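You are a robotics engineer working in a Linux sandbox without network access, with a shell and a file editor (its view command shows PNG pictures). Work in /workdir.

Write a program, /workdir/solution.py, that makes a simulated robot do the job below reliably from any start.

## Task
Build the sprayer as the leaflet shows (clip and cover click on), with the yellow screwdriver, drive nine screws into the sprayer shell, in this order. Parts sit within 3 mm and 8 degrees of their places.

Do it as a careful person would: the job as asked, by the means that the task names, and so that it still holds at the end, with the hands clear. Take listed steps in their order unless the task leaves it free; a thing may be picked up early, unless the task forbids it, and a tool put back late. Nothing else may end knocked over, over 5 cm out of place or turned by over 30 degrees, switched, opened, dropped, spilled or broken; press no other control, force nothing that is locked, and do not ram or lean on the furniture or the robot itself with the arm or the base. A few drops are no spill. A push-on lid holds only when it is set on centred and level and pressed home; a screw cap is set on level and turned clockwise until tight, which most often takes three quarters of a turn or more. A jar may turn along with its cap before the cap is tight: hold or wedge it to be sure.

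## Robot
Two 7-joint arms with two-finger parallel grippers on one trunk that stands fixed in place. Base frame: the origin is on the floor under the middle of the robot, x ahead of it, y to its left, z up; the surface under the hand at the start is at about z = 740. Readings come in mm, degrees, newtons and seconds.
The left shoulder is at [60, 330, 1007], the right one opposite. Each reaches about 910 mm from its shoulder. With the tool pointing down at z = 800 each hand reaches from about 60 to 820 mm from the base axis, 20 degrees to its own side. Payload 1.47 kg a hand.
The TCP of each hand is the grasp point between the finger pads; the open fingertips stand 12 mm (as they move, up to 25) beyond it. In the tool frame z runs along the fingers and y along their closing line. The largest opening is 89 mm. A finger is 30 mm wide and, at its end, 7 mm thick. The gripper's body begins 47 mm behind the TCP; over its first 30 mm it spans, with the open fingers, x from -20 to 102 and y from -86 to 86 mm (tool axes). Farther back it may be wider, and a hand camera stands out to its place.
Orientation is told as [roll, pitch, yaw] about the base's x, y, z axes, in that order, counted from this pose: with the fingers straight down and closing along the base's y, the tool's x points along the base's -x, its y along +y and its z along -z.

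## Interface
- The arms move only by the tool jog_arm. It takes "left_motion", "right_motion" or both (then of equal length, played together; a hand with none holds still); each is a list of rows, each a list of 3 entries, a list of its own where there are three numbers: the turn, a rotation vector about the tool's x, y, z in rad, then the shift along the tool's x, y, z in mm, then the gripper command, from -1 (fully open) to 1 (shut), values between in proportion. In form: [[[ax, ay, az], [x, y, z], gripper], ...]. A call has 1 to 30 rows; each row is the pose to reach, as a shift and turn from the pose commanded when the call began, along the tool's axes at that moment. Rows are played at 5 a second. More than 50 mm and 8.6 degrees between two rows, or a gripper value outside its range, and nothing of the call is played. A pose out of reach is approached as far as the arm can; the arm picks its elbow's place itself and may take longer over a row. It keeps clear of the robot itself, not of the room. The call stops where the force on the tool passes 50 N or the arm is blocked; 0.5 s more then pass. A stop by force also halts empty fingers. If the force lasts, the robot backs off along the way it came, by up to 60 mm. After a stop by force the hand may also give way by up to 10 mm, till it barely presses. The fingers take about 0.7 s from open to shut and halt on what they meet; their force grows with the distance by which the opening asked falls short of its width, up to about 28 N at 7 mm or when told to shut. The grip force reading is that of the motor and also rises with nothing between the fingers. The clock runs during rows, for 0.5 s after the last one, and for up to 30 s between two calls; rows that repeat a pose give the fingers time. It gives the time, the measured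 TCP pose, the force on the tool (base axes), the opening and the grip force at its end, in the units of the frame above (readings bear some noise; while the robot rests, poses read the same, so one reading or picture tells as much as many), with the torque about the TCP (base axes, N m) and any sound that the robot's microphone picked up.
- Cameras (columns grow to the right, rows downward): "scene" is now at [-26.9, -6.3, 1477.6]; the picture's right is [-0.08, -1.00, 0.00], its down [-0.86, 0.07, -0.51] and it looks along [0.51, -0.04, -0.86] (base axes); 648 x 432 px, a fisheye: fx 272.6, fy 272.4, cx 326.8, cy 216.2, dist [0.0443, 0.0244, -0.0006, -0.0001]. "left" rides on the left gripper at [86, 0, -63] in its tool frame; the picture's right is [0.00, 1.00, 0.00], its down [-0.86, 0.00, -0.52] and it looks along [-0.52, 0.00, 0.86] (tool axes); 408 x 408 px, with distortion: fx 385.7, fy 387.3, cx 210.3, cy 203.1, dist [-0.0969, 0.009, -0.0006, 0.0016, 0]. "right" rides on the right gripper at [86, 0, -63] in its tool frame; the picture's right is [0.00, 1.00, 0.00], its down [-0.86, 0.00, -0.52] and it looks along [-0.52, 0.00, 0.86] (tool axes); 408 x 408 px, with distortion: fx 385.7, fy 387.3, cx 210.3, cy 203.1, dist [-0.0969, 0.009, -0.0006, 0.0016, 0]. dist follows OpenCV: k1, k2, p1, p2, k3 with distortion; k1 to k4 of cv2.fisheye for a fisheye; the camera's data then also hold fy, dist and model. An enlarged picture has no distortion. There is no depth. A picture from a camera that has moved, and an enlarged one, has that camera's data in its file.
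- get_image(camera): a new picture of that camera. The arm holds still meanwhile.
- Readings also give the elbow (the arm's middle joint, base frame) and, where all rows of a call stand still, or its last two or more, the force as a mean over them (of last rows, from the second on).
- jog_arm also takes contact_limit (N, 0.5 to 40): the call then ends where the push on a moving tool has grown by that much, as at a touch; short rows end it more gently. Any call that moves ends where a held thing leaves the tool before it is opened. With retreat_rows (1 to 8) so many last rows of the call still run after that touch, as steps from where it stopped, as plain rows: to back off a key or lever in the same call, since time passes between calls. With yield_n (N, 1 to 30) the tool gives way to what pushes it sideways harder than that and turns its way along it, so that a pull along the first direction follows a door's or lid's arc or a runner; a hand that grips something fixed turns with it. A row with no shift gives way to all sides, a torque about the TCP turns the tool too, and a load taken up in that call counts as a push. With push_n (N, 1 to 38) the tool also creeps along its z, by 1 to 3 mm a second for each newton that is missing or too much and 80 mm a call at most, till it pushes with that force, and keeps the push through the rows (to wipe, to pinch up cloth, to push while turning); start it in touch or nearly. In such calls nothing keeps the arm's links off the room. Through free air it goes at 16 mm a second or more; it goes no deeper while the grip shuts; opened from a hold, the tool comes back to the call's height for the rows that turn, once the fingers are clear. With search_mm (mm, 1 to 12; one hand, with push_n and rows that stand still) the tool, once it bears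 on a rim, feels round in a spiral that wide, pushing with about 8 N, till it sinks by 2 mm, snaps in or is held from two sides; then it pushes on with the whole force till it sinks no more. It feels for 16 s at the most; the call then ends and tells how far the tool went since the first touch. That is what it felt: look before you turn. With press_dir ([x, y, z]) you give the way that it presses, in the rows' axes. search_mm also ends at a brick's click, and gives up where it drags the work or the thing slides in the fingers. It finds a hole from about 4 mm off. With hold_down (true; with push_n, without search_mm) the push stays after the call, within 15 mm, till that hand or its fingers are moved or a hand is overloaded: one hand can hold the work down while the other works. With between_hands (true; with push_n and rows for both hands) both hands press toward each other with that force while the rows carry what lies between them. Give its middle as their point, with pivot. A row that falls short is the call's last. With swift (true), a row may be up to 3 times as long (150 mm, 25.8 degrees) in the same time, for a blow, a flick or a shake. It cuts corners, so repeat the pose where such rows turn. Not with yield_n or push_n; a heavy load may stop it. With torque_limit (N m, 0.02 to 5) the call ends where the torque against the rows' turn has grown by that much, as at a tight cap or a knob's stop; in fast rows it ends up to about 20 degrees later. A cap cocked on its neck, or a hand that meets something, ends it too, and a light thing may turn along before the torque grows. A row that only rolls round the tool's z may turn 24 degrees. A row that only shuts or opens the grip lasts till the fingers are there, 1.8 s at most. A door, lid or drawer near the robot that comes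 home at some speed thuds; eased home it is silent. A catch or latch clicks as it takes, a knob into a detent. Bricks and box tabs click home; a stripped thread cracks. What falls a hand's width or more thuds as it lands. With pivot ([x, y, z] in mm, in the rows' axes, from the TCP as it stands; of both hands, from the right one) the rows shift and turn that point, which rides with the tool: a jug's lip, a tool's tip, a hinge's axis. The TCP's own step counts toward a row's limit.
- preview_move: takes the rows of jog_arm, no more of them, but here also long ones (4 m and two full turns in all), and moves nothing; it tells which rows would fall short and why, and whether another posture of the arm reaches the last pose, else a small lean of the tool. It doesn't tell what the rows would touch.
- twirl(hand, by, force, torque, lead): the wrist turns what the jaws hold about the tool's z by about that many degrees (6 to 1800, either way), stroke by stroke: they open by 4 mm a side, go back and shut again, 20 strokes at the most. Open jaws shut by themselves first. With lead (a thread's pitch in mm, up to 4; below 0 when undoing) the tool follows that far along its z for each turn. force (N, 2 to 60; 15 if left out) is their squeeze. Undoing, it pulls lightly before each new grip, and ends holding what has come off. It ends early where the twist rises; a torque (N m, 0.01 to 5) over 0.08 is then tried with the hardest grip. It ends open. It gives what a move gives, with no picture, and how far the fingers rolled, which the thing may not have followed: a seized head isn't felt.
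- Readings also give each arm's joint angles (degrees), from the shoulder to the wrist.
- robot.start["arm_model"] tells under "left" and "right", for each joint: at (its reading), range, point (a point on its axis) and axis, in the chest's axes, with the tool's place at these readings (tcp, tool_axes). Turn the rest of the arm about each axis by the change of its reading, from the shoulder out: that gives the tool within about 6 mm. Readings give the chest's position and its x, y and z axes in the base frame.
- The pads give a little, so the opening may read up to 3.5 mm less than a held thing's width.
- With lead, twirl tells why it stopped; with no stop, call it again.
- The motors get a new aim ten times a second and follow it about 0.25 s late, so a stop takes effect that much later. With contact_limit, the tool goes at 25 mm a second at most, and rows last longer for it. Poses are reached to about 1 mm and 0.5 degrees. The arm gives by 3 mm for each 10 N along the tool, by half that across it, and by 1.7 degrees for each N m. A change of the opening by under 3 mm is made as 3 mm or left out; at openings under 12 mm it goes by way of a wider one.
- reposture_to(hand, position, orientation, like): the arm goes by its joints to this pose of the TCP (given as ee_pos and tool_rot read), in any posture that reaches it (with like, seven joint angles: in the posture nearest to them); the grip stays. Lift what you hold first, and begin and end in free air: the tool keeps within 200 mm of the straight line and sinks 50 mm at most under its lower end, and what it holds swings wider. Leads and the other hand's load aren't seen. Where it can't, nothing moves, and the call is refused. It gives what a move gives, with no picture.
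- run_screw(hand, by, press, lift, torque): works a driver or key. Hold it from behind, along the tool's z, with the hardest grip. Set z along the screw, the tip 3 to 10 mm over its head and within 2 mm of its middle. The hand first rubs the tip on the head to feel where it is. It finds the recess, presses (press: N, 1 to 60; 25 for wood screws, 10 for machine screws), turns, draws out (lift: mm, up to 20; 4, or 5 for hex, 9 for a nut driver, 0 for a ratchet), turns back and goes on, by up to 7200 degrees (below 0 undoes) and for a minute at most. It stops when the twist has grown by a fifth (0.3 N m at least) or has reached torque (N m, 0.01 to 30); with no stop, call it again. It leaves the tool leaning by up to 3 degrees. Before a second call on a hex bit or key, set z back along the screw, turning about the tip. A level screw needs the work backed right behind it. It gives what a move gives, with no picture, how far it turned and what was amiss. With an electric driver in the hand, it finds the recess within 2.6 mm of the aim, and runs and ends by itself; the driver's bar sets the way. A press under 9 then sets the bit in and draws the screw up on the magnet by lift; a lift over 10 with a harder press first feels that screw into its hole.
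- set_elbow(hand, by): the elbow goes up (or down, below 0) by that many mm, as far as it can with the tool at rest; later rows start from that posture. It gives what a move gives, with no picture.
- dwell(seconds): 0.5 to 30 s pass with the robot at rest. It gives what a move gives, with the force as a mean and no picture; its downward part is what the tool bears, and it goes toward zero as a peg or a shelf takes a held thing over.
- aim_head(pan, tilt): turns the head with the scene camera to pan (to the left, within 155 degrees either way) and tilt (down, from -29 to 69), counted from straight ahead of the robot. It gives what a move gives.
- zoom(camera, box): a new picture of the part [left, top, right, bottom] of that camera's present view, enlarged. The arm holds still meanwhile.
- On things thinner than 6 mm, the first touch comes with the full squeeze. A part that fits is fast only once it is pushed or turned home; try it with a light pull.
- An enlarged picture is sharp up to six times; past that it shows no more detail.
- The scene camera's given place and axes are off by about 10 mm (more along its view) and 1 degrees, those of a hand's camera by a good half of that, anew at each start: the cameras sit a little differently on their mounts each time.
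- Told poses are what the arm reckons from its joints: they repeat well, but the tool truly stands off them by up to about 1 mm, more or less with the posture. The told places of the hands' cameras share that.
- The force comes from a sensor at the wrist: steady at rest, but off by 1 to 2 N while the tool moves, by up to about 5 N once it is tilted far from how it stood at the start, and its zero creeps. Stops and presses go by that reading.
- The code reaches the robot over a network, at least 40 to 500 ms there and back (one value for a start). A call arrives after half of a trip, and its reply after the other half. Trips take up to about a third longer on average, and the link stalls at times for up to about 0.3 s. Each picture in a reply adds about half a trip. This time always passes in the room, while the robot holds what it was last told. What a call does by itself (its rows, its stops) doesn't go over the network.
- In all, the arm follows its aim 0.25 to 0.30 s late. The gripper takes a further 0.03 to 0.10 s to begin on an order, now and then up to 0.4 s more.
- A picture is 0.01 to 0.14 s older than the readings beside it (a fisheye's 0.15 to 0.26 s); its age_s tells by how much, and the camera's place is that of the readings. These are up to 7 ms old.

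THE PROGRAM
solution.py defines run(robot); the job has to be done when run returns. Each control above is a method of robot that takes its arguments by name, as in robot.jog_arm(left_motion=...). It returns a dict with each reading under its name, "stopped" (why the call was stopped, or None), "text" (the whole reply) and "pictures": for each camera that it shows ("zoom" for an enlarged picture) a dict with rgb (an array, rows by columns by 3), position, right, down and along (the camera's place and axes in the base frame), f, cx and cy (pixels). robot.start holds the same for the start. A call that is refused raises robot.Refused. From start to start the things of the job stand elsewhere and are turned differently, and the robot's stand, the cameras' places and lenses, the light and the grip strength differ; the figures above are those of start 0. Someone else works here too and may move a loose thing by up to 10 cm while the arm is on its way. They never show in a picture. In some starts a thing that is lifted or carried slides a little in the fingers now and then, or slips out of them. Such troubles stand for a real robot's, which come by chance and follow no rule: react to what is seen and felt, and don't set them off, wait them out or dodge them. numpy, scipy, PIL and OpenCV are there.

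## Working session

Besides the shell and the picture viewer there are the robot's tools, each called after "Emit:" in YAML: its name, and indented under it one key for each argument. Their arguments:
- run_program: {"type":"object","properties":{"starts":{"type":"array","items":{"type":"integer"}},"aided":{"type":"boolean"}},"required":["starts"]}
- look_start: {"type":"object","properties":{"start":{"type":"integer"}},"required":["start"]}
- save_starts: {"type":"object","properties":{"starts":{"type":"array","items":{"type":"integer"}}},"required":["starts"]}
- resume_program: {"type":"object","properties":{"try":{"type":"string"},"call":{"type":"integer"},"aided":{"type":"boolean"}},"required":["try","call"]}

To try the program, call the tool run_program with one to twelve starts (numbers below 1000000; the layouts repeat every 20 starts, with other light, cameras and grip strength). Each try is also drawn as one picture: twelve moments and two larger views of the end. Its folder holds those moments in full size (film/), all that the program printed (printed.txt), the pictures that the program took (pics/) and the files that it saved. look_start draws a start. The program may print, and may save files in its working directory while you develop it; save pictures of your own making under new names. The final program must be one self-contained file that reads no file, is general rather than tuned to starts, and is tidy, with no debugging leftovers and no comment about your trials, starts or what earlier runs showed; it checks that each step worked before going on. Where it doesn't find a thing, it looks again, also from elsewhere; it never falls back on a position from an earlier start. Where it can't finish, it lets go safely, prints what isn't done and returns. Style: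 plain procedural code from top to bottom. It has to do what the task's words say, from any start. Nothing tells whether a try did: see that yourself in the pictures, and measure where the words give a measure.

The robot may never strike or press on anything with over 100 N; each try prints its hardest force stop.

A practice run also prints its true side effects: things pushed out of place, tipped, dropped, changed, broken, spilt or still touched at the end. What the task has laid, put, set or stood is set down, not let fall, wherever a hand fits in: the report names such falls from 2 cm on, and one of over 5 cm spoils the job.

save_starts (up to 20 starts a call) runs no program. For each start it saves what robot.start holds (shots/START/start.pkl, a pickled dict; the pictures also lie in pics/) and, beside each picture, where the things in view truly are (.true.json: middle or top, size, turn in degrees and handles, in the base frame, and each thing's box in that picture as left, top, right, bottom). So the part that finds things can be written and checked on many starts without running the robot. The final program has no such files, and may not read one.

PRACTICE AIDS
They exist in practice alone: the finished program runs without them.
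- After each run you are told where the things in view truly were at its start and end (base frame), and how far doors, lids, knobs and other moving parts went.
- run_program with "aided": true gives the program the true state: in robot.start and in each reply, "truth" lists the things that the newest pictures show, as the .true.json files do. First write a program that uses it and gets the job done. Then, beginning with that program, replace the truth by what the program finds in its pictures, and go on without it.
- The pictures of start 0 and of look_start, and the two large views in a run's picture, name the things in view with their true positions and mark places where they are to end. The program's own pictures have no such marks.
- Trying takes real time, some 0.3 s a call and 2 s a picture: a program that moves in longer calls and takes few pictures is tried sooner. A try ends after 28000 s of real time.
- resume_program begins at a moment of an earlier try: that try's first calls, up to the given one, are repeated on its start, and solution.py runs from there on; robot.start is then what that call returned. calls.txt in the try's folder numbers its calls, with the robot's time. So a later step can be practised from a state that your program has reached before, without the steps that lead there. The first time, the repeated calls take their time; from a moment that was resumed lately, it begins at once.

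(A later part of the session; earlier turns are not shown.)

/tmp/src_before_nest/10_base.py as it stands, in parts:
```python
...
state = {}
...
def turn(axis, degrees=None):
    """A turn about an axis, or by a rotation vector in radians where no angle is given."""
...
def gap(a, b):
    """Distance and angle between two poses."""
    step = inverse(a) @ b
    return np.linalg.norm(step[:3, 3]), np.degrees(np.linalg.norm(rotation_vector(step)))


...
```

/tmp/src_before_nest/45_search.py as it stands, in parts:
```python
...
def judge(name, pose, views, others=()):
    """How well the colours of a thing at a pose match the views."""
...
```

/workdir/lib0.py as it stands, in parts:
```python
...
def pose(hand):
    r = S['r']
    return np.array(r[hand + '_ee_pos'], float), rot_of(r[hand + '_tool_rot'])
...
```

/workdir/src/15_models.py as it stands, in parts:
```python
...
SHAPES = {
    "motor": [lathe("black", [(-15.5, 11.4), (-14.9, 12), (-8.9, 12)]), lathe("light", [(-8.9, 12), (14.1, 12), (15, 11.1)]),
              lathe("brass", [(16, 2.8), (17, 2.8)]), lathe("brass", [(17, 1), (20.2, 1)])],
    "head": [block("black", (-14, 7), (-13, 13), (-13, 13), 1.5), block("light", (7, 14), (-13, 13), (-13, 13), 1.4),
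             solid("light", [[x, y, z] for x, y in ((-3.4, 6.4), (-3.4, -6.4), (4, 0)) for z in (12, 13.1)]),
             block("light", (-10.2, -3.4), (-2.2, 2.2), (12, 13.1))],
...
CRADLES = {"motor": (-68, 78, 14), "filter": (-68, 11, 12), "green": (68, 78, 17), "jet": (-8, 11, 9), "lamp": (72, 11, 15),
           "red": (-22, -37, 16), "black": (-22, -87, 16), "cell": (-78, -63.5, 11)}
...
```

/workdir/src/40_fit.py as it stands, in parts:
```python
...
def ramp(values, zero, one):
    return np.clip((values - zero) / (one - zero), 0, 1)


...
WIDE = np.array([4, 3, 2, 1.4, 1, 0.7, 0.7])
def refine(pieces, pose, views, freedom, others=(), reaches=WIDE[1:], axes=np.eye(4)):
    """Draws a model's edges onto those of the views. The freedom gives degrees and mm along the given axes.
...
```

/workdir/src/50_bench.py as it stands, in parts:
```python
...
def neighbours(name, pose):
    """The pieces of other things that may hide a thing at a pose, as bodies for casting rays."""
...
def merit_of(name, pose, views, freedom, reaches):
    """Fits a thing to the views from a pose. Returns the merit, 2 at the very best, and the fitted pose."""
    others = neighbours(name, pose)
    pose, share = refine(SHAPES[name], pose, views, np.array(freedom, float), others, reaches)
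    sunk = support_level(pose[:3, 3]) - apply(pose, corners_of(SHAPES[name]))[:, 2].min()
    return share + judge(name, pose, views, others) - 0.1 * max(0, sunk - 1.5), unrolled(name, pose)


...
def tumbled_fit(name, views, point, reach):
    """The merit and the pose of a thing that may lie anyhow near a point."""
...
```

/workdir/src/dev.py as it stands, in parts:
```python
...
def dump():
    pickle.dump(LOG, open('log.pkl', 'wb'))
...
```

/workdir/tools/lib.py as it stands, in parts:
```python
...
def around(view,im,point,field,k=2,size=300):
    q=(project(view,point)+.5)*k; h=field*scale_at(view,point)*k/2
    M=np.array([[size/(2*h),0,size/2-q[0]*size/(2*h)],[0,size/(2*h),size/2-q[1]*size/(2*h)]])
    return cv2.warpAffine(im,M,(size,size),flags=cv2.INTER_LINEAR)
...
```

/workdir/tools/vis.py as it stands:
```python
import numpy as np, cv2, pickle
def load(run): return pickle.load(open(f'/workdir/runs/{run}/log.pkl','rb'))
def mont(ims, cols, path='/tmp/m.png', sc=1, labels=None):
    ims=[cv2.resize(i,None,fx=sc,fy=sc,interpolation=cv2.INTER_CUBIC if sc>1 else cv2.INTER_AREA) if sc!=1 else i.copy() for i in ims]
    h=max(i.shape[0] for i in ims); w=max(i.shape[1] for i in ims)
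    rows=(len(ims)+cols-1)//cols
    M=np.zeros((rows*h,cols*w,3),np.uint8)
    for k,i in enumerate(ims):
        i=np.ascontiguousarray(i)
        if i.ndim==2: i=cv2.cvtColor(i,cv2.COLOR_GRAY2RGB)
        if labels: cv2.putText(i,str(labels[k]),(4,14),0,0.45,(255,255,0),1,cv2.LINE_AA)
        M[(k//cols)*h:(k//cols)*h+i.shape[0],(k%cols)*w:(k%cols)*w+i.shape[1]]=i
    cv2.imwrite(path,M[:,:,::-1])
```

```bash
cd /workdir; cat src/60_plan.py; cat /tmp/e3.py; cat tools/build.sh tools/summ.py tools/ed.py
```

```text
# ---------------------------------------------------------------- choosing a grasp

def contact_map(pieces, axis, width):
    """Points of a thing's middle plane where both pads would touch it, and where something stands out between them."""
    size = np.abs(corners_of(pieces)).max() + 2
    line = np.arange(-size, size, 0.7)
    first, second = np.eye(3)[axis == 0]
    points = (line[:, None, None] * first + line[None, :, None] * second).reshape(-1, 3)
    half = np.array([1e4 * (1 - cast([(pieces, np.eye(4))], side * 1e4 * axis, points - side * 1e4 * axis)[0]) for side in (-1, 1)])
    return points[(np.abs(half - width / 2) < 0.01 * width + 0.02).all(0)], points[(half > width / 2 + 1.2).any(0)], 0.7 ** 2


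def grasps_of(name):
    """For each closing axis the frames of the fingertips, in the thing's axes, that hold it, and the cost of each."""
    if name in state["grasps"]:
        return state["grasps"][name]
    families, (pieces, middle) = [], HANDLES.get(name, (SHAPES[name], np.zeros(3)))
    sideways, depths = (a.ravel() for a in np.meshgrid(np.arange(-12, 13, 3.0), np.arange(-14, 24, 1.0)))
    for axis, width in GRIPS[name]:
        by_edges = name in SLABS and width > 5
        touch, bulge, area = contact_map(SLABS[name] if by_edges else pieces, axis, width)
        frames, costs, ways = [], [], []
        for angle in range(0, 360, 5):
            along = apply(turn(axis, angle), np.roll(axis, 1))
            frame = np.eye(4)
            frame[:3, :3] = np.array([np.cross(axis, along), axis, along]).T
            (x, z), (bulge_x, bulge_z) = ((p @ frame[:3, 0] - sideways[:, None], p @ along - depths[:, None]) for p in (touch, bulge))
            covered = (np.abs(x) < 14.5) & (z < -1.5) & (z > -38) & (np.abs(x) + z < 11.5)
            held = covered.sum(1) * area
            worth = held / (held + 0.4 * min(len(touch) * area, 150))
            lever = np.abs((covered * x).sum(1) / np.maximum(covered.sum(1), 1) + sideways)
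            good = (worth > 0.2) & ~((np.abs(bulge_x) < 15.5) & (bulge_z < 0.7)).any(1)
            for half in (0, 180):
                some = np.tile(frame @ turn(Z, half), (good.sum(), 1, 1))
                some[:, :3, 3] = middle + sideways[good, None] * frame[:3, 0] + depths[good, None] * along
                frames.append(some)
                costs.append((4 * (1 - worth) + lever / 15 + np.abs(sideways) / 25 + 2 * by_edges)[good])
                ways.append(np.full(good.sum(), 2 * angle + half // 180))
        families.append({"width": width, "frames": np.vstack(frames), "costs": np.hstack(costs), "ways": np.hstack(ways)})
    state["grasps"][name] = families
    return families


def opened(width, play):
    return max(width + 2 * play, 13)


def finger_costs(name, pose, family, seating):
    """The cost of each grasp of a thing at a pose for want of room, and by how much it must be let go too high."""
    tips = pose @ family["frames"]
    lean = np.degrees(np.arccos(np.clip(-tips[:, 2, 2], -1, 1)))
    usable = (lean < 66) & (np.abs(tips[:, 2, 1]) < 0.7)
    chart = heights(pose[:3, 3], 75, 0.5, [name])
    points = finger_points(family["width"], opened(family["width"], 2.5 if seating else 3.5))
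    tight, roomy = np.full((2, len(tips)), -99.0)
    tight[usable] = clearance(widened(chart, 1), tips[usable], points) - 0.6
    allowance = 3 if seating and name in ROLL_AXES else 0
    usable &= tight >= -allowance
    roomy[usable] = clearance(widened(chart, 2), tips[usable], points) - 1.6
    drop = np.clip(-tight, 0, allowance)
    return np.where(usable, (lean / 60) ** 2 + lean / 150 + 2 * np.abs(tips[:, 2, 1]) + 0.3 * drop + 0.5 * ramp(roomy, 0, -2), np.inf), drop


def shortlist(family, costs):
    """The cheapest grasp for each way of pointing the hand."""
    order = np.argsort(costs)[:np.isfinite(costs).sum()]
    return order[np.unique(family["ways"][order], return_index=True)[1]]


def reach_costs(hand, poses):
    """The cost of poses for an arm, which must also get a little way above them."""
    if not len(poses):
        return np.zeros(0)
    ease = postures(hand, np.vstack([poses, raised(poses, 70)]))[1].reshape(2, -1).min(0)
    return np.where(ease > 0, (1 - ease) ** 2, np.inf)


def holds_for(name, stations, memory):
    """The grasps that leave the fingers room at each (pose, seating) station of a thing, with their costs."""
    options = []
    for index, family in enumerate(grasps_of(name)):
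        costs = family["costs"]
        for pose, seating in stations:
            key = (pose.tobytes(), seating, index)
            if key not in memory:
                memory[key] = finger_costs(name, pose, family, seating)
            costs, drop = costs + memory[key][0], memory[key][1]
        for k in shortlist(family, costs):
            hold = family["frames"][k] @ shift(0, 0, -tip_reach(family["width"]))
            options.append({"cost": costs[k], "hold": hold, "width": family["width"], "drop": drop[k], "goal": pose})
    return options


def room_costs(name, poses):
    """The cost of poses at which the gripper's body comes close to something other than the thing that it takes."""
    room = headroom(poses, body_points(max(width for _, width in GRIPS[name]) + 10), [name])
    return np.where(room > -1.5, ramp(room, 3, 0), np.inf)


def cheapest(name, options, start, goal=None):
    """The best of the options that an arm can reach at both ends, with that arm; None where there is none."""
    best = None
    if options:
        holds = np.array([option["hold"] for option in options])
        goals = np.array([option["goal"] if goal is None else goal for option in options])
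        basis = [option["cost"] for option in options] + room_costs(name, start @ holds) + room_costs(name, goals @ holds)
        for hand in HANDS:
            costs = basis.copy()
            for poses in (start @ holds, goals @ holds):
                near = np.isfinite(costs)
                costs[near] += reach_costs(hand, poses[near])
            k = costs.argmin()
            if costs[k] < (np.inf if best is None else best["cost"]):
                best = dict(options[k], cost=costs[k], hand=hand, goal=goals[k])
    return best


def free_spots(name, count):
    """Places on the bare bench with much room about them that both arms reach well."""
    cells = map_cells()
    clear = (state["bare"] > 0) & (height_at(heights(np.array([600, 0]), 800, MAP_CELL, [name]), cells) == TABLE)
    room = cv2.distanceTransform(clear.astype(np.uint8), cv2.DIST_L2, 5) * MAP_CELL
    far = np.max([np.linalg.norm(cells - state["arm_model"][hand]["point"][0][:2], axis=-1) for hand in HANDS], axis=0)
    merit = np.where(room > span(name) / 2 + 12, np.minimum(room, 50) - 0.25 * np.maximum(far - 600, 0) - 0.01 * far, -np.inf)
    spots = []
    while len(spots) < count and np.isfinite(merit.max()):
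        spots.append(cells[np.unravel_index(merit.argmax(), merit.shape)])
        merit[np.linalg.norm(cells - spots[-1], axis=-1) < 120] = -np.inf
    return spots


def seats_of(name):
    seat = state["things"]["nest"] if name == "shell" else state["things"]["shell"] @ shift(SEATS[name])
    return [seat, seat @ turn(Z, 180)] if name in REVERSIBLE and name not in state["cradled"] else [seat]


def is_at(name, seat, pose):
    distance, angle = gap(seat, pose)
    return distance < 2.5 and angle < min(7, 380 / span(name))


def into_seat(name, start, memory):
    return [option for seat in seats_of(name) for option in holds_for(name, [(start, False), (seat, True)], memory)]


def stops_for(name):
    """Yields groups of poses, alike but for their yaw, in which a thing can be left to be grasped anew."""
    if name in SLABS and "board" in state["things"]:
        for lie in (UPRIGHT, ON_REAR, ON_FRONT) if name == "green" else (UPRIGHT, ON_LEFT, ON_RIGHT):
            spot = apply(state["things"]["board"], CRADLES[name])
            yield [resting(name, state["things"]["board"] @ turn(Z, yaw) @ lie, spot, TABLE + 8) for yaw in (0, 180)]
    for spot in free_spots(name, 4):
        for lie in LIES[name][name in SLABS:]:
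            yield [resting(name, turn(Z, yaw) @ lie, spot, TABLE) for yaw in range(0, 360, 30)]


def relay(name, start, memory):
    """The best carry to a stop from which a thing gets into its seat, or at least lies better."""
    best = None
    for count, stops in enumerate(stops_for(name)):
        if count >= len(LIES[name]) and best is not None and best["cost"] < 14:
            break
        there, onward = holds_for(name, [(start, False), (stops[0], True)], memory), into_seat(name, stops[0], memory)
        for stop in stops:
            first = cheapest(name, there, start, stop) if max(gap(start, stop)) > 25 else None
            if first is not None:
                second = cheapest(name, onward, stop)
                cost = first["cost"] + (second["cost"] if second else 20 - 3 * stop[2, 2] + 9 * (stop[2, :3] @ start[2, :3] > 0.9))
                if best is None or cost < best["cost"]:
                    best = dict(first, cost=cost)
    return best


def plan(name):
    """The next carry of a part: into its seat, or where that can't be done well, to a stop on the bench."""
    start, memory = state["things"][name], {}
    direct = cheapest(name, into_seat(name, start, memory), start)
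    if direct is None or direct["cost"] > 6 and name not in state["cradled"]:
        detour = relay(name, start, memory)
        if detour is not None and (direct is None or detour["cost"] < direct["cost"] + 2):
            return dict(detour, final=False)
    if direct is None:
        raise Trouble(f"there is no way to grasp the {name}")
    return dict(direct, final=True)


def over_well(well, yaw, above):
    """The pose of the driver upright with its nose so far above the mouth of a well."""
    return shift(apply(state["things"]["cover"], WELLS[well]) + [0, 0, NOSE + above]) @ turn(Z, yaw) @ turn(Y, 90)


def driver_hold(along, lean, depth):
    """A hold on the driver's side, leaning towards the nose, with the hand's camera towards the rear end."""
    return shift(along, 0, 0) @ turn(Y, 180 - lean) @ shift(0, 0, depth - tip_reach(34))


def upright_cost(hand, hold):
    """The cost for an arm of getting the driver upright into all wells, and the best yaw for that."""
    yaws = range(0, 360, 10)
    poses = np.array([over_well(well, yaw, above) @ hold for yaw in yaws for well, above in ((0, -8), (3, -8), (7, -8), (8, -8), (4, 30))])
    ease = postures(hand, poses)[1]
    costs = np.where((ease > 0.1) & (headroom(poses, body_points(34), ["driver"]) > 5), 3 * (1 - ease) ** 2, np.inf)
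    costs = costs.reshape(len(yaws), -1).max(1)
    return costs.min(), yaws[costs.argmin()]


def driver_grasps(start, home):
    """The side grasps that have room on the driver as it lies, with their costs. It is round, so the hand may roll about it."""
    grid = np.array(np.meshgrid(np.arange(-56, 21, 6.0), np.arange(-10, 26, 5.0), [6, 9, 13], [0, -10, 10, -20, 20])).reshape(4, -1).T
    holds, rolls = np.array([driver_hold(*row[:3]) for row in grid]), np.array([turn(X, roll) for roll in grid[:, 3]])
    costs = np.abs(grid - [-20, 20, 13, 0]) @ [0.03, 0.01, 0.08, 0.03]
    for pose in (start, home):
        chart = widened(heights(pose[:3, 3], 130, 0.5, ["driver"]), 1.5)
        free = clearance(chart, pose @ rolls @ holds @ shift(0, 0, tip_reach(34)), finger_points(34, 41)) > 1
        costs += np.where(free, room_costs("driver", pose @ rolls @ holds), np.inf)
    return [{"cost": costs[k], "hold": holds[k], "lean": grid[k, 1], "start": start @ rolls[k], "goal": home @ rolls[k],
             "width": 34, "drop": 0, "final": False} for k in np.nonzero(np.isfinite(costs))[0]]


def plan_driver(start, home, upright):
    """A grasp with which an arm gets the driver home, and before that upright into every well if that is asked; or None."""
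    options, best = driver_grasps(start, home), None
    for hand in HANDS if options else ():
        by_lean = {lean: upright_cost(hand, driver_hold(-20, lean, 10))[0] if upright else 0 for lean in {each["lean"] for each in options}}
        costs = [each["cost"] + by_lean[each["lean"]] for each in options] + sum(
            reach_costs(hand, np.array([each[end] @ each["hold"] for each in options])) for end in ("start", "goal")) / 2
        for k in np.argsort(costs)[:min(np.isfinite(costs).sum(), 5)]:
            cost, yaw = upright_cost(hand, options[k]["hold"]) if upright else (0, 0)
            cost += costs[k] - by_lean[options[k]["lean"]]
            if cost < (np.inf if best is None else best["cost"]):
                best = dict(options[k], cost=cost, hand=hand, yaw=yaw)
    return best
def run(robot):
    restore(robot, '/workdir/runs/032_start1/cp_shell.pkl')
    try:
        refit_nest(); locate("shell")
        carry = plan("shell"); hand = carry["hand"]; pick("shell", carry)
        goal = carry["goal"]; load = state[hand]["load"]
        for mode in ("wiggle3", "wiggle5", "search"):
          for dx, dy in ((-1.2, 0), (1.2, 0), (0, 1.2), (1.2, -1.2)):
            travel(hand, raised(goal @ load["hold"], 40))
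            measure_hold(hand)
            target = goal @ shift(dx, dy, 0) @ load["hold"]
            home_in(hand, raised(target, 30))
            high = lower(hand, raised(target, -3), 3.5) - 3
            hs = [high]
            for rep in range(3):
                if hs[-1] < 1.6: break
                down = (-tool(hand)[2, :3]).tolist()
                if mode == "search":
                    play(hand, [state[hand]["aim"]] * 5, push_n=8, press_dir=down, search_mm=3)
                    say(state["reply"]["stopped"], state["reply"]["text"][-400:] if rep == 0 and dx < 0 else "")
                else:
                    here = raised(target, state[hand]["aim"][2, 3] - target[2, 3])
                    ks = np.arange(1, 21)
                    rows = [shift(goal[:3, :3] @ [2.5 * np.sin(k * np.pi / 5), 2.0 * np.sin(k * np.pi / 10), 0]) @ here for k in ks]
                    play(hand, rows, push_n=int(mode[-1]), press_dir=down)
                hs.append(tool(hand)[2, 3] - target[2, 3])
            say("TRY", mode, dx, dy, np.array(hs), (inverse(goal) @ load_pose(hand))[:3, 3], reading(hand, "wrist_force"), reading(hand, "torque"), state["reply"]["t"])
            lift(hand, 40 - hs[-1])
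            check_grip(hand)
    finally:
        keep_state(); dump()
#!/bin/bash
cd /workdir; cat src/[0-9]*.py src/dev.py ${1:-/tmp/main.py} > solution.py; python3 -m py_compile solution.py && echo built
import sys,glob,re,os
for d in sorted(glob.glob('/workdir/runs/%s_start*'%sys.argv[1]), key=lambda s:int(s.split('start')[-1])):
    if len(sys.argv)>2 and d.split('start')[-1] not in sys.argv[2:]: continue
    L=open(d+'/out.txt').read().split('\n'); print('##',os.path.basename(d)); part=''
    seats=[]
    for l in L:
        s=l.strip()
        if s.startswith('====='): part=s.split()[1]
        if s.startswith('CHECKPOINT screws'): part='screws'
        show=any(k in s for k in ('TROUBLE','FAILED','DONE','RECHECK','let go','NEW KEYS','refused','via ','spots','CHAOS'))
        if s.startswith('>') and 'snap' not in s and 'left the tool' not in s: show=True
        if s.startswith('placed') and int(s.split()[2])>0: show=True
        if s.startswith('well ') and int(s.split()[2])>0: show=True
        if s.startswith('plan ') and ' False ' in s: show=True; s=s[:40]
        if s.startswith('inspect') and float(s.split()[3])<1.4: show=True; s=s[:100]
        if s.startswith('seated') and float(s.split()[3])<1.15: show=True
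        if s.startswith('watch cost') and not s.endswith('2'): show=True
        if s.startswith('level False'): show=True
        if show: print('  ',part,'|',s[:170])
    c=[float(l.split()[-1]) for l in L if 'screw contrast' in l][-9:]
    if c: print('   screws min %.2f'%min(c))
def sub(p,a,b,n=1):
    s=open(p).read(); assert a in s,(p,a); open(p,'w').write(s.replace(a,b) if n==0 else s.replace(a,b,n))
def cut(p,a,b,new):
    s=open(p).read(); i=s.index(a); j=s.index(b,i) if b else len(s); open(p,'w').write(s[:i]+new+s[j:])
```

```bash
cd /workdir; python3 - <<'E'
import glob,collections
S=collections.defaultdict(list);I=collections.defaultdict(list);H=collections.defaultdict(list)
for f in glob.glob('runs/02[78]_*/out.txt')+glob.glob('runs/032_*/out.txt'):
    last=None
    for l in open(f):
        s=l.split()
        if not s: continue
        if s[0]=='seated': S[s[1]].append(float(s[3]))
        if s[0]=='inspect': I[s[1]].append(float(s[3])); last=s[1]
        if s[0]=='hover': H[last].append(float(s[1]))
for n,D in (('seated',S),('inspect',I),('hover',H)):
    print(n)
    for k,v in D.items(): print('  ',k,sorted(v))
E
```

```text
seated
   motor [0.93, 1.03, 1.07, 1.24, 1.28, 1.41, 1.43, 1.5, 1.54, 1.62, 1.66, 1.76, 1.79, 1.82, 1.84, 1.84, 1.87, 1.88]
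   head [1.52, 1.53, 1.54, 1.59, 1.62, 1.66, 1.74, 1.74, 1.77, 1.78, 1.82, 1.84, 1.84, 1.85, 1.85, 1.88, 1.93]
   clip [1.74, 1.76, 1.77, 1.78, 1.8, 1.8, 1.8, 1.82, 1.83, 1.84, 1.84, 1.85, 1.85, 1.85, 1.86, 1.87, 1.88, 1.89, 1.89, 1.9, 1.91, 1.91, 1.91, 1.92, 1.92, 1.93, 1.96]
   filter [1.56, 1.74, 1.77, 1.78, 1.81, 1.81, 1.82, 1.82, 1.83, 1.84, 1.87, 1.87, 1.87, 1.88, 1.9, 1.9, 1.9]
   green [1.3, 1.33, 1.35, 1.36, 1.39, 1.4, 1.43, 1.45, 1.49, 1.56, 1.57, 1.59, 1.61, 1.68, 1.68, 1.71, 1.83]
   jet [1.49, 1.5, 1.64, 1.67, 1.72, 1.78, 1.78, 1.81, 1.82, 1.82, 1.82, 1.83, 1.85, 1.86, 1.88, 1.9, 1.93]
   lamp [1.18, 1.21, 1.22, 1.23, 1.23, 1.26, 1.31, 1.31, 1.44, 1.52, 1.53, 1.57, 1.6, 1.7, 1.72, 1.76, 1.79]
   black [1.34, 1.44, 1.51, 1.56, 1.56, 1.56, 1.6, 1.64, 1.65, 1.72, 1.79, 1.8, 1.8, 1.82, 1.85, 1.86, 1.87]
   red [1.5, 1.58, 1.63, 1.65, 1.67, 1.68, 1.69, 1.7, 1.71, 1.72, 1.73, 1.73, 1.73, 1.77, 1.81, 1.81, 1.94]
   cell [1.63, 1.73, 1.75, 1.77, 1.78, 1.78, 1.79, 1.79, 1.8, 1.82, 1.82, 1.83, 1.84, 1.85, 1.85, 1.88, 1.91]
   switch [1.13, 1.18, 1.18, 1.24, 1.31, 1.36, 1.38, 1.47, 1.51, 1.52, 1.53, 1.55, 1.6, 1.64, 1.64, 1.64, 1.76]
   cover [2.0, 2.0, 2.0, 2.0, 2.0, 2.0, 2.0, 2.0, 2.0, 2.0, 2.0, 2.0, 2.0, 2.0, 2.0, 2.0]
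   shell [2.0]
inspect
   motor [1.06, 1.09, 1.1, 1.13, 1.15, 1.18, 1.18, 1.18, 1.19, 1.2, 1.21, 1.23, 1.24, 1.24, 1.28, 1.29, 1.32, 1.32, 1.35, 1.41, 1.53, 1.54, 1.57, 1.57, 1.75, 1.77]
   head [1.48, 1.53, 1.68, 1.75, 1.78, 1.78, 1.84, 1.84, 1.85]
   clip [1.66, 1.76, 1.81, 1.81, 1.87, 1.87, 1.87, 1.87, 1.88, 1.89, 1.91, 1.91, 1.91, 1.91, 1.92, 1.92, 1.92, 1.93, 1.94]
   filter [1.69, 1.69, 1.84, 1.84, 1.85, 1.85, 1.86, 1.87, 1.9, 1.9, 1.94]
   green [1.59, 1.64, 1.64, 1.66, 1.69, 1.7, 1.71, 1.73, 1.76]
   jet [1.69, 1.77, 1.79, 1.8, 1.81, 1.82, 1.83, 1.84, 1.87]
   lamp [1.57, 1.58, 1.59, 1.6, 1.6, 1.66, 1.71, 1.84, 1.86]
   black [1.57, 1.58, 1.76, 1.79, 1.79, 1.79, 1.8, 1.82, 1.85, 1.94]
   red [1.64, 1.73, 1.76, 1.8, 1.82, 1.84, 1.86, 1.86, 1.87]
   cell [1.37, 1.62, 1.7, 1.73, 1.76, 1.78, 1.79, 1.83, 1.86, 1.86]
   switch [1.44, 1.49, 1.57, 1.73, 1.74, 1.79, 1.79, 1.8, 1.85, 1.89]
   cover [2.0, 2.0, 2.0, 2.0, 2.0, 2.0, 2.0, 2.0, 2.0, 2.0]
   driver [1.48, 1.52, 1.54, 1.54, 1.56, 1.57, 1.57, 1.57, 1.58, 1.58, 1.59, 1.6, 1.61, 1.62, 1.62, 1.62, 1.66]
   shell [2.0, 2.0, 2.0, 2.0, 2.0]
hover
   motor [1.41, 1.48, 1.53, 1.55, 1.58, 1.69, 1.69, 1.72, 1.75]
   head [1.42, 1.63, 1.81, 1.84, 1.88, 1.92, 1.93, 1.93, 1.96]
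   clip [1.76, 1.77, 1.81, 1.83, 1.83, 1.84, 1.84, 1.84, 1.85, 1.88, 1.89, 1.91, 1.91, 1.91, 1.92, 1.94, 1.94, 1.94, 1.95]
   filter [1.8, 1.87, 1.87, 1.89, 1.89, 1.89, 1.91, 1.92, 1.93, 1.94, 1.96]
   green [1.45, 1.54, 1.64, 1.66, 1.66, 1.69, 1.74, 1.78, 1.79]
   jet [1.78, 1.81, 1.82, 1.85, 1.87, 1.88, 1.88, 1.89, 1.93]
   lamp [0.8, 0.89, 1.02, 1.25, 1.5, 1.54, 1.63, 1.77, 1.78]
   black [1.58, 1.66, 1.74, 1.79, 1.89, 1.89, 1.89, 1.92, 1.93, 1.99]
   red [1.56, 1.58, 1.72, 1.73, 1.85, 1.86, 1.86, 1.87, 1.87]
   cell [1.54, 1.7, 1.8, 1.83, 1.84, 1.86, 1.86, 1.88, 1.89, 1.91]
   switch [1.25, 1.64, 1.71, 1.77, 1.79, 1.8, 1.86, 1.89, 1.89]
   cover [1.6, 1.6, 1.6, 1.6, 1.6, 2.0, 2.0, 2.0, 2.0]
   driver [1.6, 1.65, 1.71, 1.74, 1.75, 1.76, 1.76, 1.77, 1.81]
   shell [0.8, 1.6, 1.6, 1.6, 1.6]
```

```bash
cd /workdir; cat tools/lib.py; grep -H "inspect motor" runs/02[78]_*/out.txt runs/032_*/out.txt | cut -c1-170
```

```text
import sys,glob,pickle
sys.path.insert(0,'/workdir/tools')
from vis import *
for _f in sorted(glob.glob('/workdir/src/[0-9]*.py')): exec(compile(open(_f).read(),_f,'exec'))
np.set_printoptions(precision=2,suppress=True,linewidth=170)
def ortho(view, frame, u0, u1, v0, v1, w, ppm=12, grid=5):
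    """top-down resample in a frame at height w; u to the right, v up"""
    us=u0+(np.arange(int((u1-u0)*ppm))+.5)/ppm; vs=v1-(np.arange(int((v1-v0)*ppm))+.5)/ppm
    U,V=np.meshgrid(us,vs); px=project(view,apply(frame,np.stack([U,V,np.full_like(U,w)],-1))).astype(np.float32)
    im=cv2.remap(view['rgb'],px[...,0],px[...,1],cv2.INTER_CUBIC)
    if grid:
        for u in np.arange(np.ceil(u0),u1):
            x=int((u-u0)*ppm); big=u%grid==0
            cv2.line(im,(x,0),(x,10 if big else 4),(255,255,0),1)
            if u%(2*grid)==0: cv2.putText(im,'%d'%u,(x-10,24),0,0.4,(255,255,0),1,cv2.LINE_AA)
        for v in np.arange(np.ceil(v0),v1):
            y=int((v1-v)*ppm); big=v%grid==0
            cv2.line(im,(0,y),(10 if big else 4,y),(255,255,0),1)
            if v%(2*grid)==0: cv2.putText(im,'%d'%v,(12,y+4),0,0.4,(255,255,0),1,cv2.LINE_AA)
    return im
def stretch(im,lo=1,hi=99.5):
    a,b=np.percentile(im,[lo,hi]); return np.clip((im.astype(float)-a)/(b-a)*255,0,255).astype(np.uint8)
def overlay(view,pieces,pose,k=2,others=(),img=None):
    im=cv2.resize(view['rgb'],None,fx=k,fy=k,interpolation=cv2.INTER_CUBIC) if img is None else img
    p,a,c=outline(pieces,pose,view,list(others)+fingers_in(view))
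    for q in project(view,p): cv2.circle(im,tuple(int(round(x*16)) for x in (q+.5)*k-.5),14,(255,0,255),-1,cv2.LINE_AA,4)
    return im
def around(view,im,point,field,k=2,size=300):
    q=(project(view,point)+.5)*k; h=field*scale_at(view,point)*k/2
    M=np.array([[size/(2*h),0,size/2-q[0]*size/(2*h)],[0,size/(2*h),size/2-q[1]*size/(2*h)]])
    return cv2.warpAffine(im,M,(size,size),flags=cv2.INTER_LINEAR)
def ypr(p): return Rotation.from_matrix(p[:3,:3]).as_euler('ZYX',degrees=True)
NAMES={'motor':'pump motor','head':'pump head','clip':'orange motor clip','filter':'line filter','green':'green circuit board','jet':'brass jet','lamp':'blue lamp board','black':'black contact','red':'red contact','cell':'sprayer cell','switch':'teal micro switch','driver':'yellow screwdriver','cover':'sprayer cover'}
import json
def pic(f,camera='right'):
    j=json.load(open(f[:-4]+'.json')); t=told_pose(j)
    return dict(camera=camera,rgb=cv2.imread(f)[:,:,::-1].copy(),told=t,pose=t,f=j['f'],middle=np.array([j['cx'],j['cy']]),hands={})
def say(*a): print(*[np.round(x, 2).tolist() if isinstance(x, (np.ndarray, float)) else x for x in a])
def keep(v,t): return v
def ypr_(p): return ypr(p)
TRUTH={}
def truth_of(n): return ""
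runs/027_start0/out.txt:inspect motor left 1.54 [628.24, 225.87, 759.36] [-96.2, -0.62, 0.0] moved [0.7, 0.64] ground [0.74, 0.62] 
runs/028_start2/out.txt:inspect motor left 1.75 [619.45, 350.44, 760.1] [-105.79, -0.52, 0.0] moved [0.87, 0.59] ground [0.01, 0.52] 
runs/028_start4/out.txt:inspect motor left 1.41 [594.83, 173.52, 761.03] [-105.51, -0.46, 0.0] moved [1.9, 0.74] ground [0.94, 0.46] 
runs/028_start5/out.txt:inspect motor left 1.18 [560.43, 245.71, 759.23] [-91.0, 0.42, 0.0] moved [0.96, 0.43] ground [0.86, 0.42] 
runs/028_start6/out.txt:inspect motor left 1.32 [588.38, 218.78, 760.51] [-75.34, 1.06, 0.0] moved [1.05, 1.07] ground [0.44, 1.06] 
runs/028_start7/out.txt:inspect motor left 1.57 [625.12, 248.08, 759.41] [-101.77, 0.39, 0.0] moved [0.57, 0.43] ground [0.68, 0.39] 
runs/028_start8/out.txt:inspect motor left 1.53 [660.11, 237.38, 760.24] [-77.55, -0.25, 0.0] moved [0.63, 0.27] ground [0.21, 0.25] 
runs/032_start1/out.txt:inspect motor left 1.77 [547.81, 292.79, 760.41] [-90.06, -0.31, 0.0] moved [1.97, 0.49] ground [0.34, 0.31] 
runs/032_start9/out.txt:inspect motor left 1.23 [493.22, 347.52, 759.89] [-86.8, -0.13, 0.0] moved [1.74, 0.2] ground [0.19, 0.13] 
runs/032_start9/out.txt:inspect motor left 1.09 [570.18, 51.15, 774.75] [170.44, 44.33, -0.0] moved [25.82, 106.21] ground [0.0, 0.0] 
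runs/032_start9/out.txt:inspect motor left 1.28 [568.98, 48.37, 770.65] [-175.63, 41.23, 0.0] moved [5.1, 14.27] ground [0.0, 0.0] 
runs/032_start9/out.txt:inspect motor left 1.29 [555.43, 40.93, 772.55] [-28.4, 43.64, 0.0] moved [15.58, 147.24] ground [0.0, 0.0] 
runs/032_start9/out.txt:inspect motor left 1.15 [556.07, 43.41, 776.55] [1.73, 45.23, 0.0] moved [4.75, 30.18] ground [0.0, 0.0] 
runs/032_start9/out.txt:inspect motor left 1.24 [555.89, 43.81, 775.85] [2.86, 44.07, -0.0] moved [0.83, 1.62] ground [0.0, 0.0] 
runs/032_start9/out.txt:inspect motor left 1.1 [556.04, 44.11, 777.86] [0.95, 38.31, -0.0] moved [2.04, 6.07] ground [0.0, 0.0] 
runs/032_start9/out.txt:inspect motor left 1.19 [555.0, 43.29, 777.28] [0.99, 33.98, -0.0] moved [1.45, 4.33] ground [0.0, 0.0] 
runs/032_start9/out.txt:inspect motor left 1.24 [549.77, 67.02, 765.74] [89.08, 40.06, 0.0] moved [26.9, 88.26] ground [0.0, 0.0] 
runs/032_start9/out.txt:inspect motor left 1.18 [544.5, 78.39, 758.62] [90.18, -3.08, 0.0] moved [14.41, 43.16] ground [0.0, 0.0] 
runs/032_start9/out.txt:inspect motor left 1.21 [538.83, 66.83, 762.97] [179.16, 45.22, 0.0] moved [13.59, 98.78] ground [0.0, 0.0] 
runs/032_start9/out.txt:inspect motor left 1.57 [552.14, 62.76, 759.66] [-88.7, -6.87, -0.0] moved [14.31, 102.88] ground [0.0, 0.0] 
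runs/032_start9/out.txt:inspect motor left 1.06 [552.38, 65.28, 766.49] [77.72, 45.54, -0.0] moved [7.28, 167.83] ground [0.0, 0.0] 
runs/032_start9/out.txt:inspect motor left 1.13 [574.99, 38.92, 769.12] [128.15, 45.19, 0.0] moved [29.33, 132.39] ground [0.0, 0.0] 
runs/032_start9/out.txt:inspect motor left 1.18 [574.24, 40.44, 768.96] [128.79, 45.27, 0.0] moved [1.7, 0.65] ground [0.0, 0.0] 
runs/032_start9/out.txt:inspect motor left 1.2 [554.71, 42.49, 775.95] [-0.57, 35.7, -0.0] moved [20.85, 129.55] ground [0.0, 0.0] 
runs/032_start9/out.txt:inspect motor left 1.35 [554.47, 42.84, 776.24] [1.02, 34.7, 0.0] moved [0.51, 1.88] ground [0.0, 0.0] 
runs/032_start9/out.txt:inspect motor left 1.32 [554.37, 42.15, 776.97] [0.02, 30.18, 0.0] moved [1.02, 4.63] ground [0.0, 0.0] 
```

```bash
cd /workdir; cat > /tmp/mot.py <<'E'
exec(open('/workdir/tools/lib.py').read())
tiles=[];data=[]
for d in sorted(glob.glob('runs/02[78]_*')+glob.glob('runs/032_*')):
    L=pickle.load(open(d+'/log.pkl','rb'))
    st=[v for v in L if v['tag']=='state'][-1]['state']
    idx=[i for i,v in enumerate(L) if v['tag']=='motor' and 'believed' in v][0]
    vs=L[idx:idx+2]; pose=vs[0]['fit']
    data.append((d,vs,pose,vs[0]['things']))
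    for v in vs:
        tiles.append(around(v,cv2.resize(v['rgb'],None,fx=2,fy=2),pose[:3,3],60,2,220))
pickle.dump(data,open('/tmp/mot.pkl','wb'))
while len(tiles)%6: tiles.append(tiles[0]*0)
im=np.vstack([np.hstack(tiles[i:i+6]) for i in range(0,len(tiles),6)])
cv2.imwrite('/tmp/m.png',im[:,:,::-1])
E
python3 /tmp/mot.py
```

```text
(no output)
```

View /tmp/m.png

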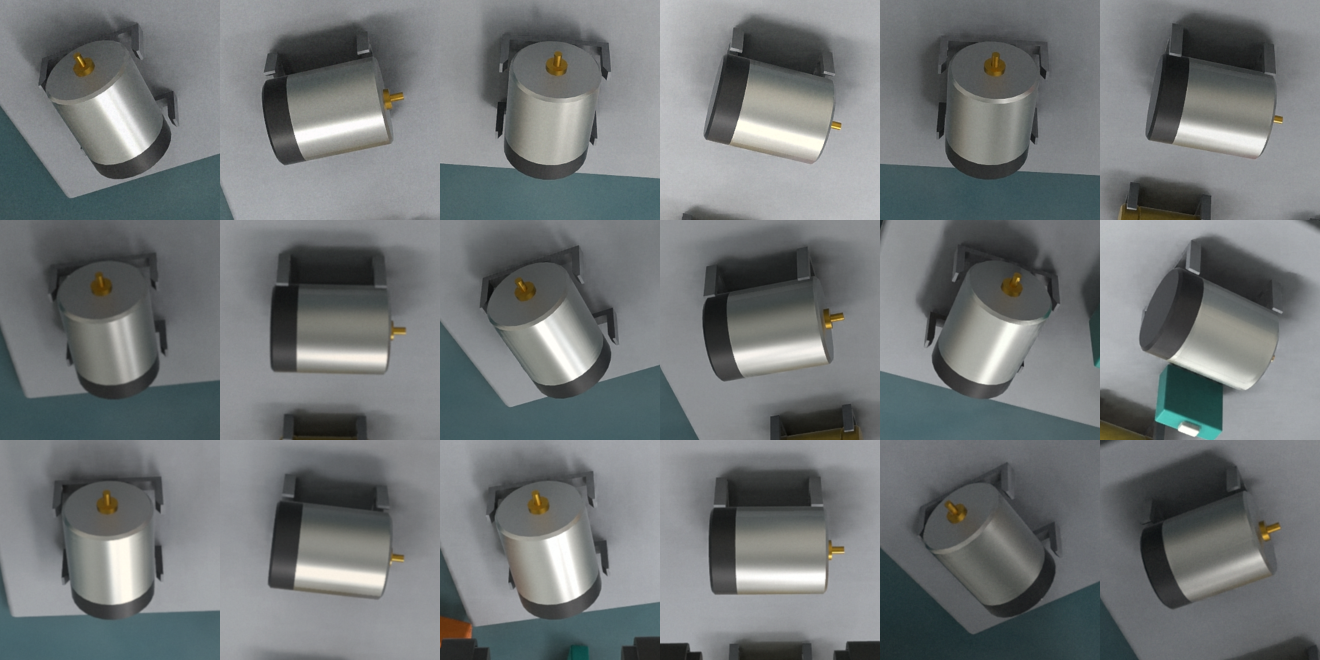

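```bash
cd /workdir; cat > /tmp/mot2.py <<'E'
exec(open('/workdir/tools/lib.py').read())
data=pickle.load(open('/tmp/mot.pkl','rb'))
old=likeness
def test(tag):
    print(tag)
    for d,vs,pose,things in data:
        state['things']=things; state['cradled']=set(CRADLES)
        o=neighbours('motor',pose)
        p,share=refine(SHAPES['motor'],pose,vs,np.array([4,4,8,4,4,2.]),o)
        j=[judge('motor',p,[v],o) for v in vs]
        t=tumbled_fit('motor',vs,pose[:3,3],20)
        flip=merit_of('motor',pose@turn(Z,180),vs,(4,4,8,4,4,2),WIDE[1:])[0]
        print(' ',d[5:],'%.2f'%share,np.array(j),'tot %.2f'%(share+np.mean(j)),'tumbled %.2f'%t[0],np.array(gap(t[1],pose)),'flip %.2f'%flip, 'z',p[2,3].round(2))
test('old')
for lo,hi in ((0.15,0.24),(0.2,0.28)):
    def likeness(rgb,colour):
        if colour=='steel':
            hue, saturation, value = cv2.split(cv2.cvtColor(rgb / np.float32(255), cv2.COLOR_RGB2HSV))
            return ramp(value, lo, hi) * ramp(saturation, 0.3, 0.18)
        return old(rgb,colour)
    SHAPES['motor'][1]['colour']='steel'
    test((lo,hi))
E
python3 /tmp/mot2.py
```

```text
old
  027_start0 0.84 [0.74 0.67] tot 1.54 tumbled 1.55 [0.01 0.03] flip 0.40 z 759.35
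  028_start2 0.92 [0.87 0.78] tot 1.75 tumbled 1.76 [0.03 0.13] flip 0.33 z 760.11
  028_start4 0.82 [0.52 0.67] tot 1.41 tumbled 0.88 [ 28.79 114.48] flip 0.44 z 761.06
  028_start5 0.82 [0.19 0.54] tot 1.18 tumbled 0.88 [29.94 70.5 ] flip 0.38 z 759.22
  028_start6 0.85 [0.5  0.44] tot 1.32 tumbled 1.08 [11.29 90.03] flip 0.48 z 760.52
  028_start7 0.91 [0.43 0.88] tot 1.57 tumbled 0.96 [ 10.82 178.93] flip 0.48 z 759.4
  028_start8 0.91 [0.66 0.57] tot 1.53 tumbled 1.52 [0.02 0.02] flip 0.33 z 760.25
  032_start1 0.95 [0.9  0.74] tot 1.77 tumbled 1.77 [0.   0.02] flip 0.25 z 760.41
  032_start9 0.83 [0.35 0.46] tot 1.23 tumbled -2.55 [ 40.14 100.32] flip 0.33 z 759.89
(0.15, 0.24)
  027_start0 0.92 [0.96 0.9 ] tot 1.84 tumbled 1.84 [0.07 0.01] flip 0.72 z 759.43
  028_start2 0.92 [0.95 0.85] tot 1.82 tumbled 1.82 [0.05 0.11] flip 0.64 z 760.09
  028_start4 0.82 [0.97 0.9 ] tot 1.76 tumbled 1.76 [0.07 0.24] flip 0.71 z 761.08
  028_start5 0.90 [0.96 0.94] tot 1.85 tumbled 1.86 [0.04 0.1 ] flip 0.82 z 759.23
  028_start6 0.90 [0.93 0.92] tot 1.83 tumbled 1.83 [0.02 0.04] flip 0.86 z 760.52
  028_start7 0.93 [0.93 0.93] tot 1.86 tumbled 1.86 [0.03 0.09] flip 0.90 z 759.4
  028_start8 0.95 [0.91 0.94] tot 1.87 tumbled 1.87 [0.03 0.07] flip 0.75 z 760.25
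  032_start1 0.95 [0.92 0.93] tot 1.88 tumbled 1.89 [0.03 0.16] flip 0.53 z 760.42
  032_start9 0.92 [0.97 0.93] tot 1.87 tumbled 1.87 [0.09 0.12] flip 0.65 z 759.94
(0.2, 0.28)
  027_start0 0.92 [0.96 0.88] tot 1.84 tumbled 1.83 [0.07 0.02] flip 0.60 z 759.43
  028_start2 0.92 [0.95 0.84] tot 1.82 tumbled 1.82 [0.   0.02] flip 0.50 z 760.08
  028_start4 0.81 [0.97 0.89] tot 1.75 tumbled 1.76 [0.15 0.54] flip 0.65 z 761.11
  028_start5 0.88 [0.94 0.91] tot 1.80 tumbled 1.82 [0.06 0.08] flip 0.67 z 759.26
  028_start6 0.88 [0.93 0.88] tot 1.79 tumbled 1.80 [0.04 0.08] flip 0.76 z 760.55
  028_start7 0.93 [0.9  0.93] tot 1.85 tumbled 1.85 [0.15 0.68] flip 0.81 z 759.4
  028_start8 0.95 [0.91 0.93] tot 1.86 tumbled 1.86 [0.03 0.07] flip 0.66 z 760.25
  032_start1 0.95 [0.93 0.9 ] tot 1.87 tumbled 1.87 [0.01 0.03] flip 0.47 z 760.42
  032_start9 0.91 [0.97 0.78] tot 1.79 tumbled 1.79 [0.06 0.07] flip 0.54 z 759.94
```

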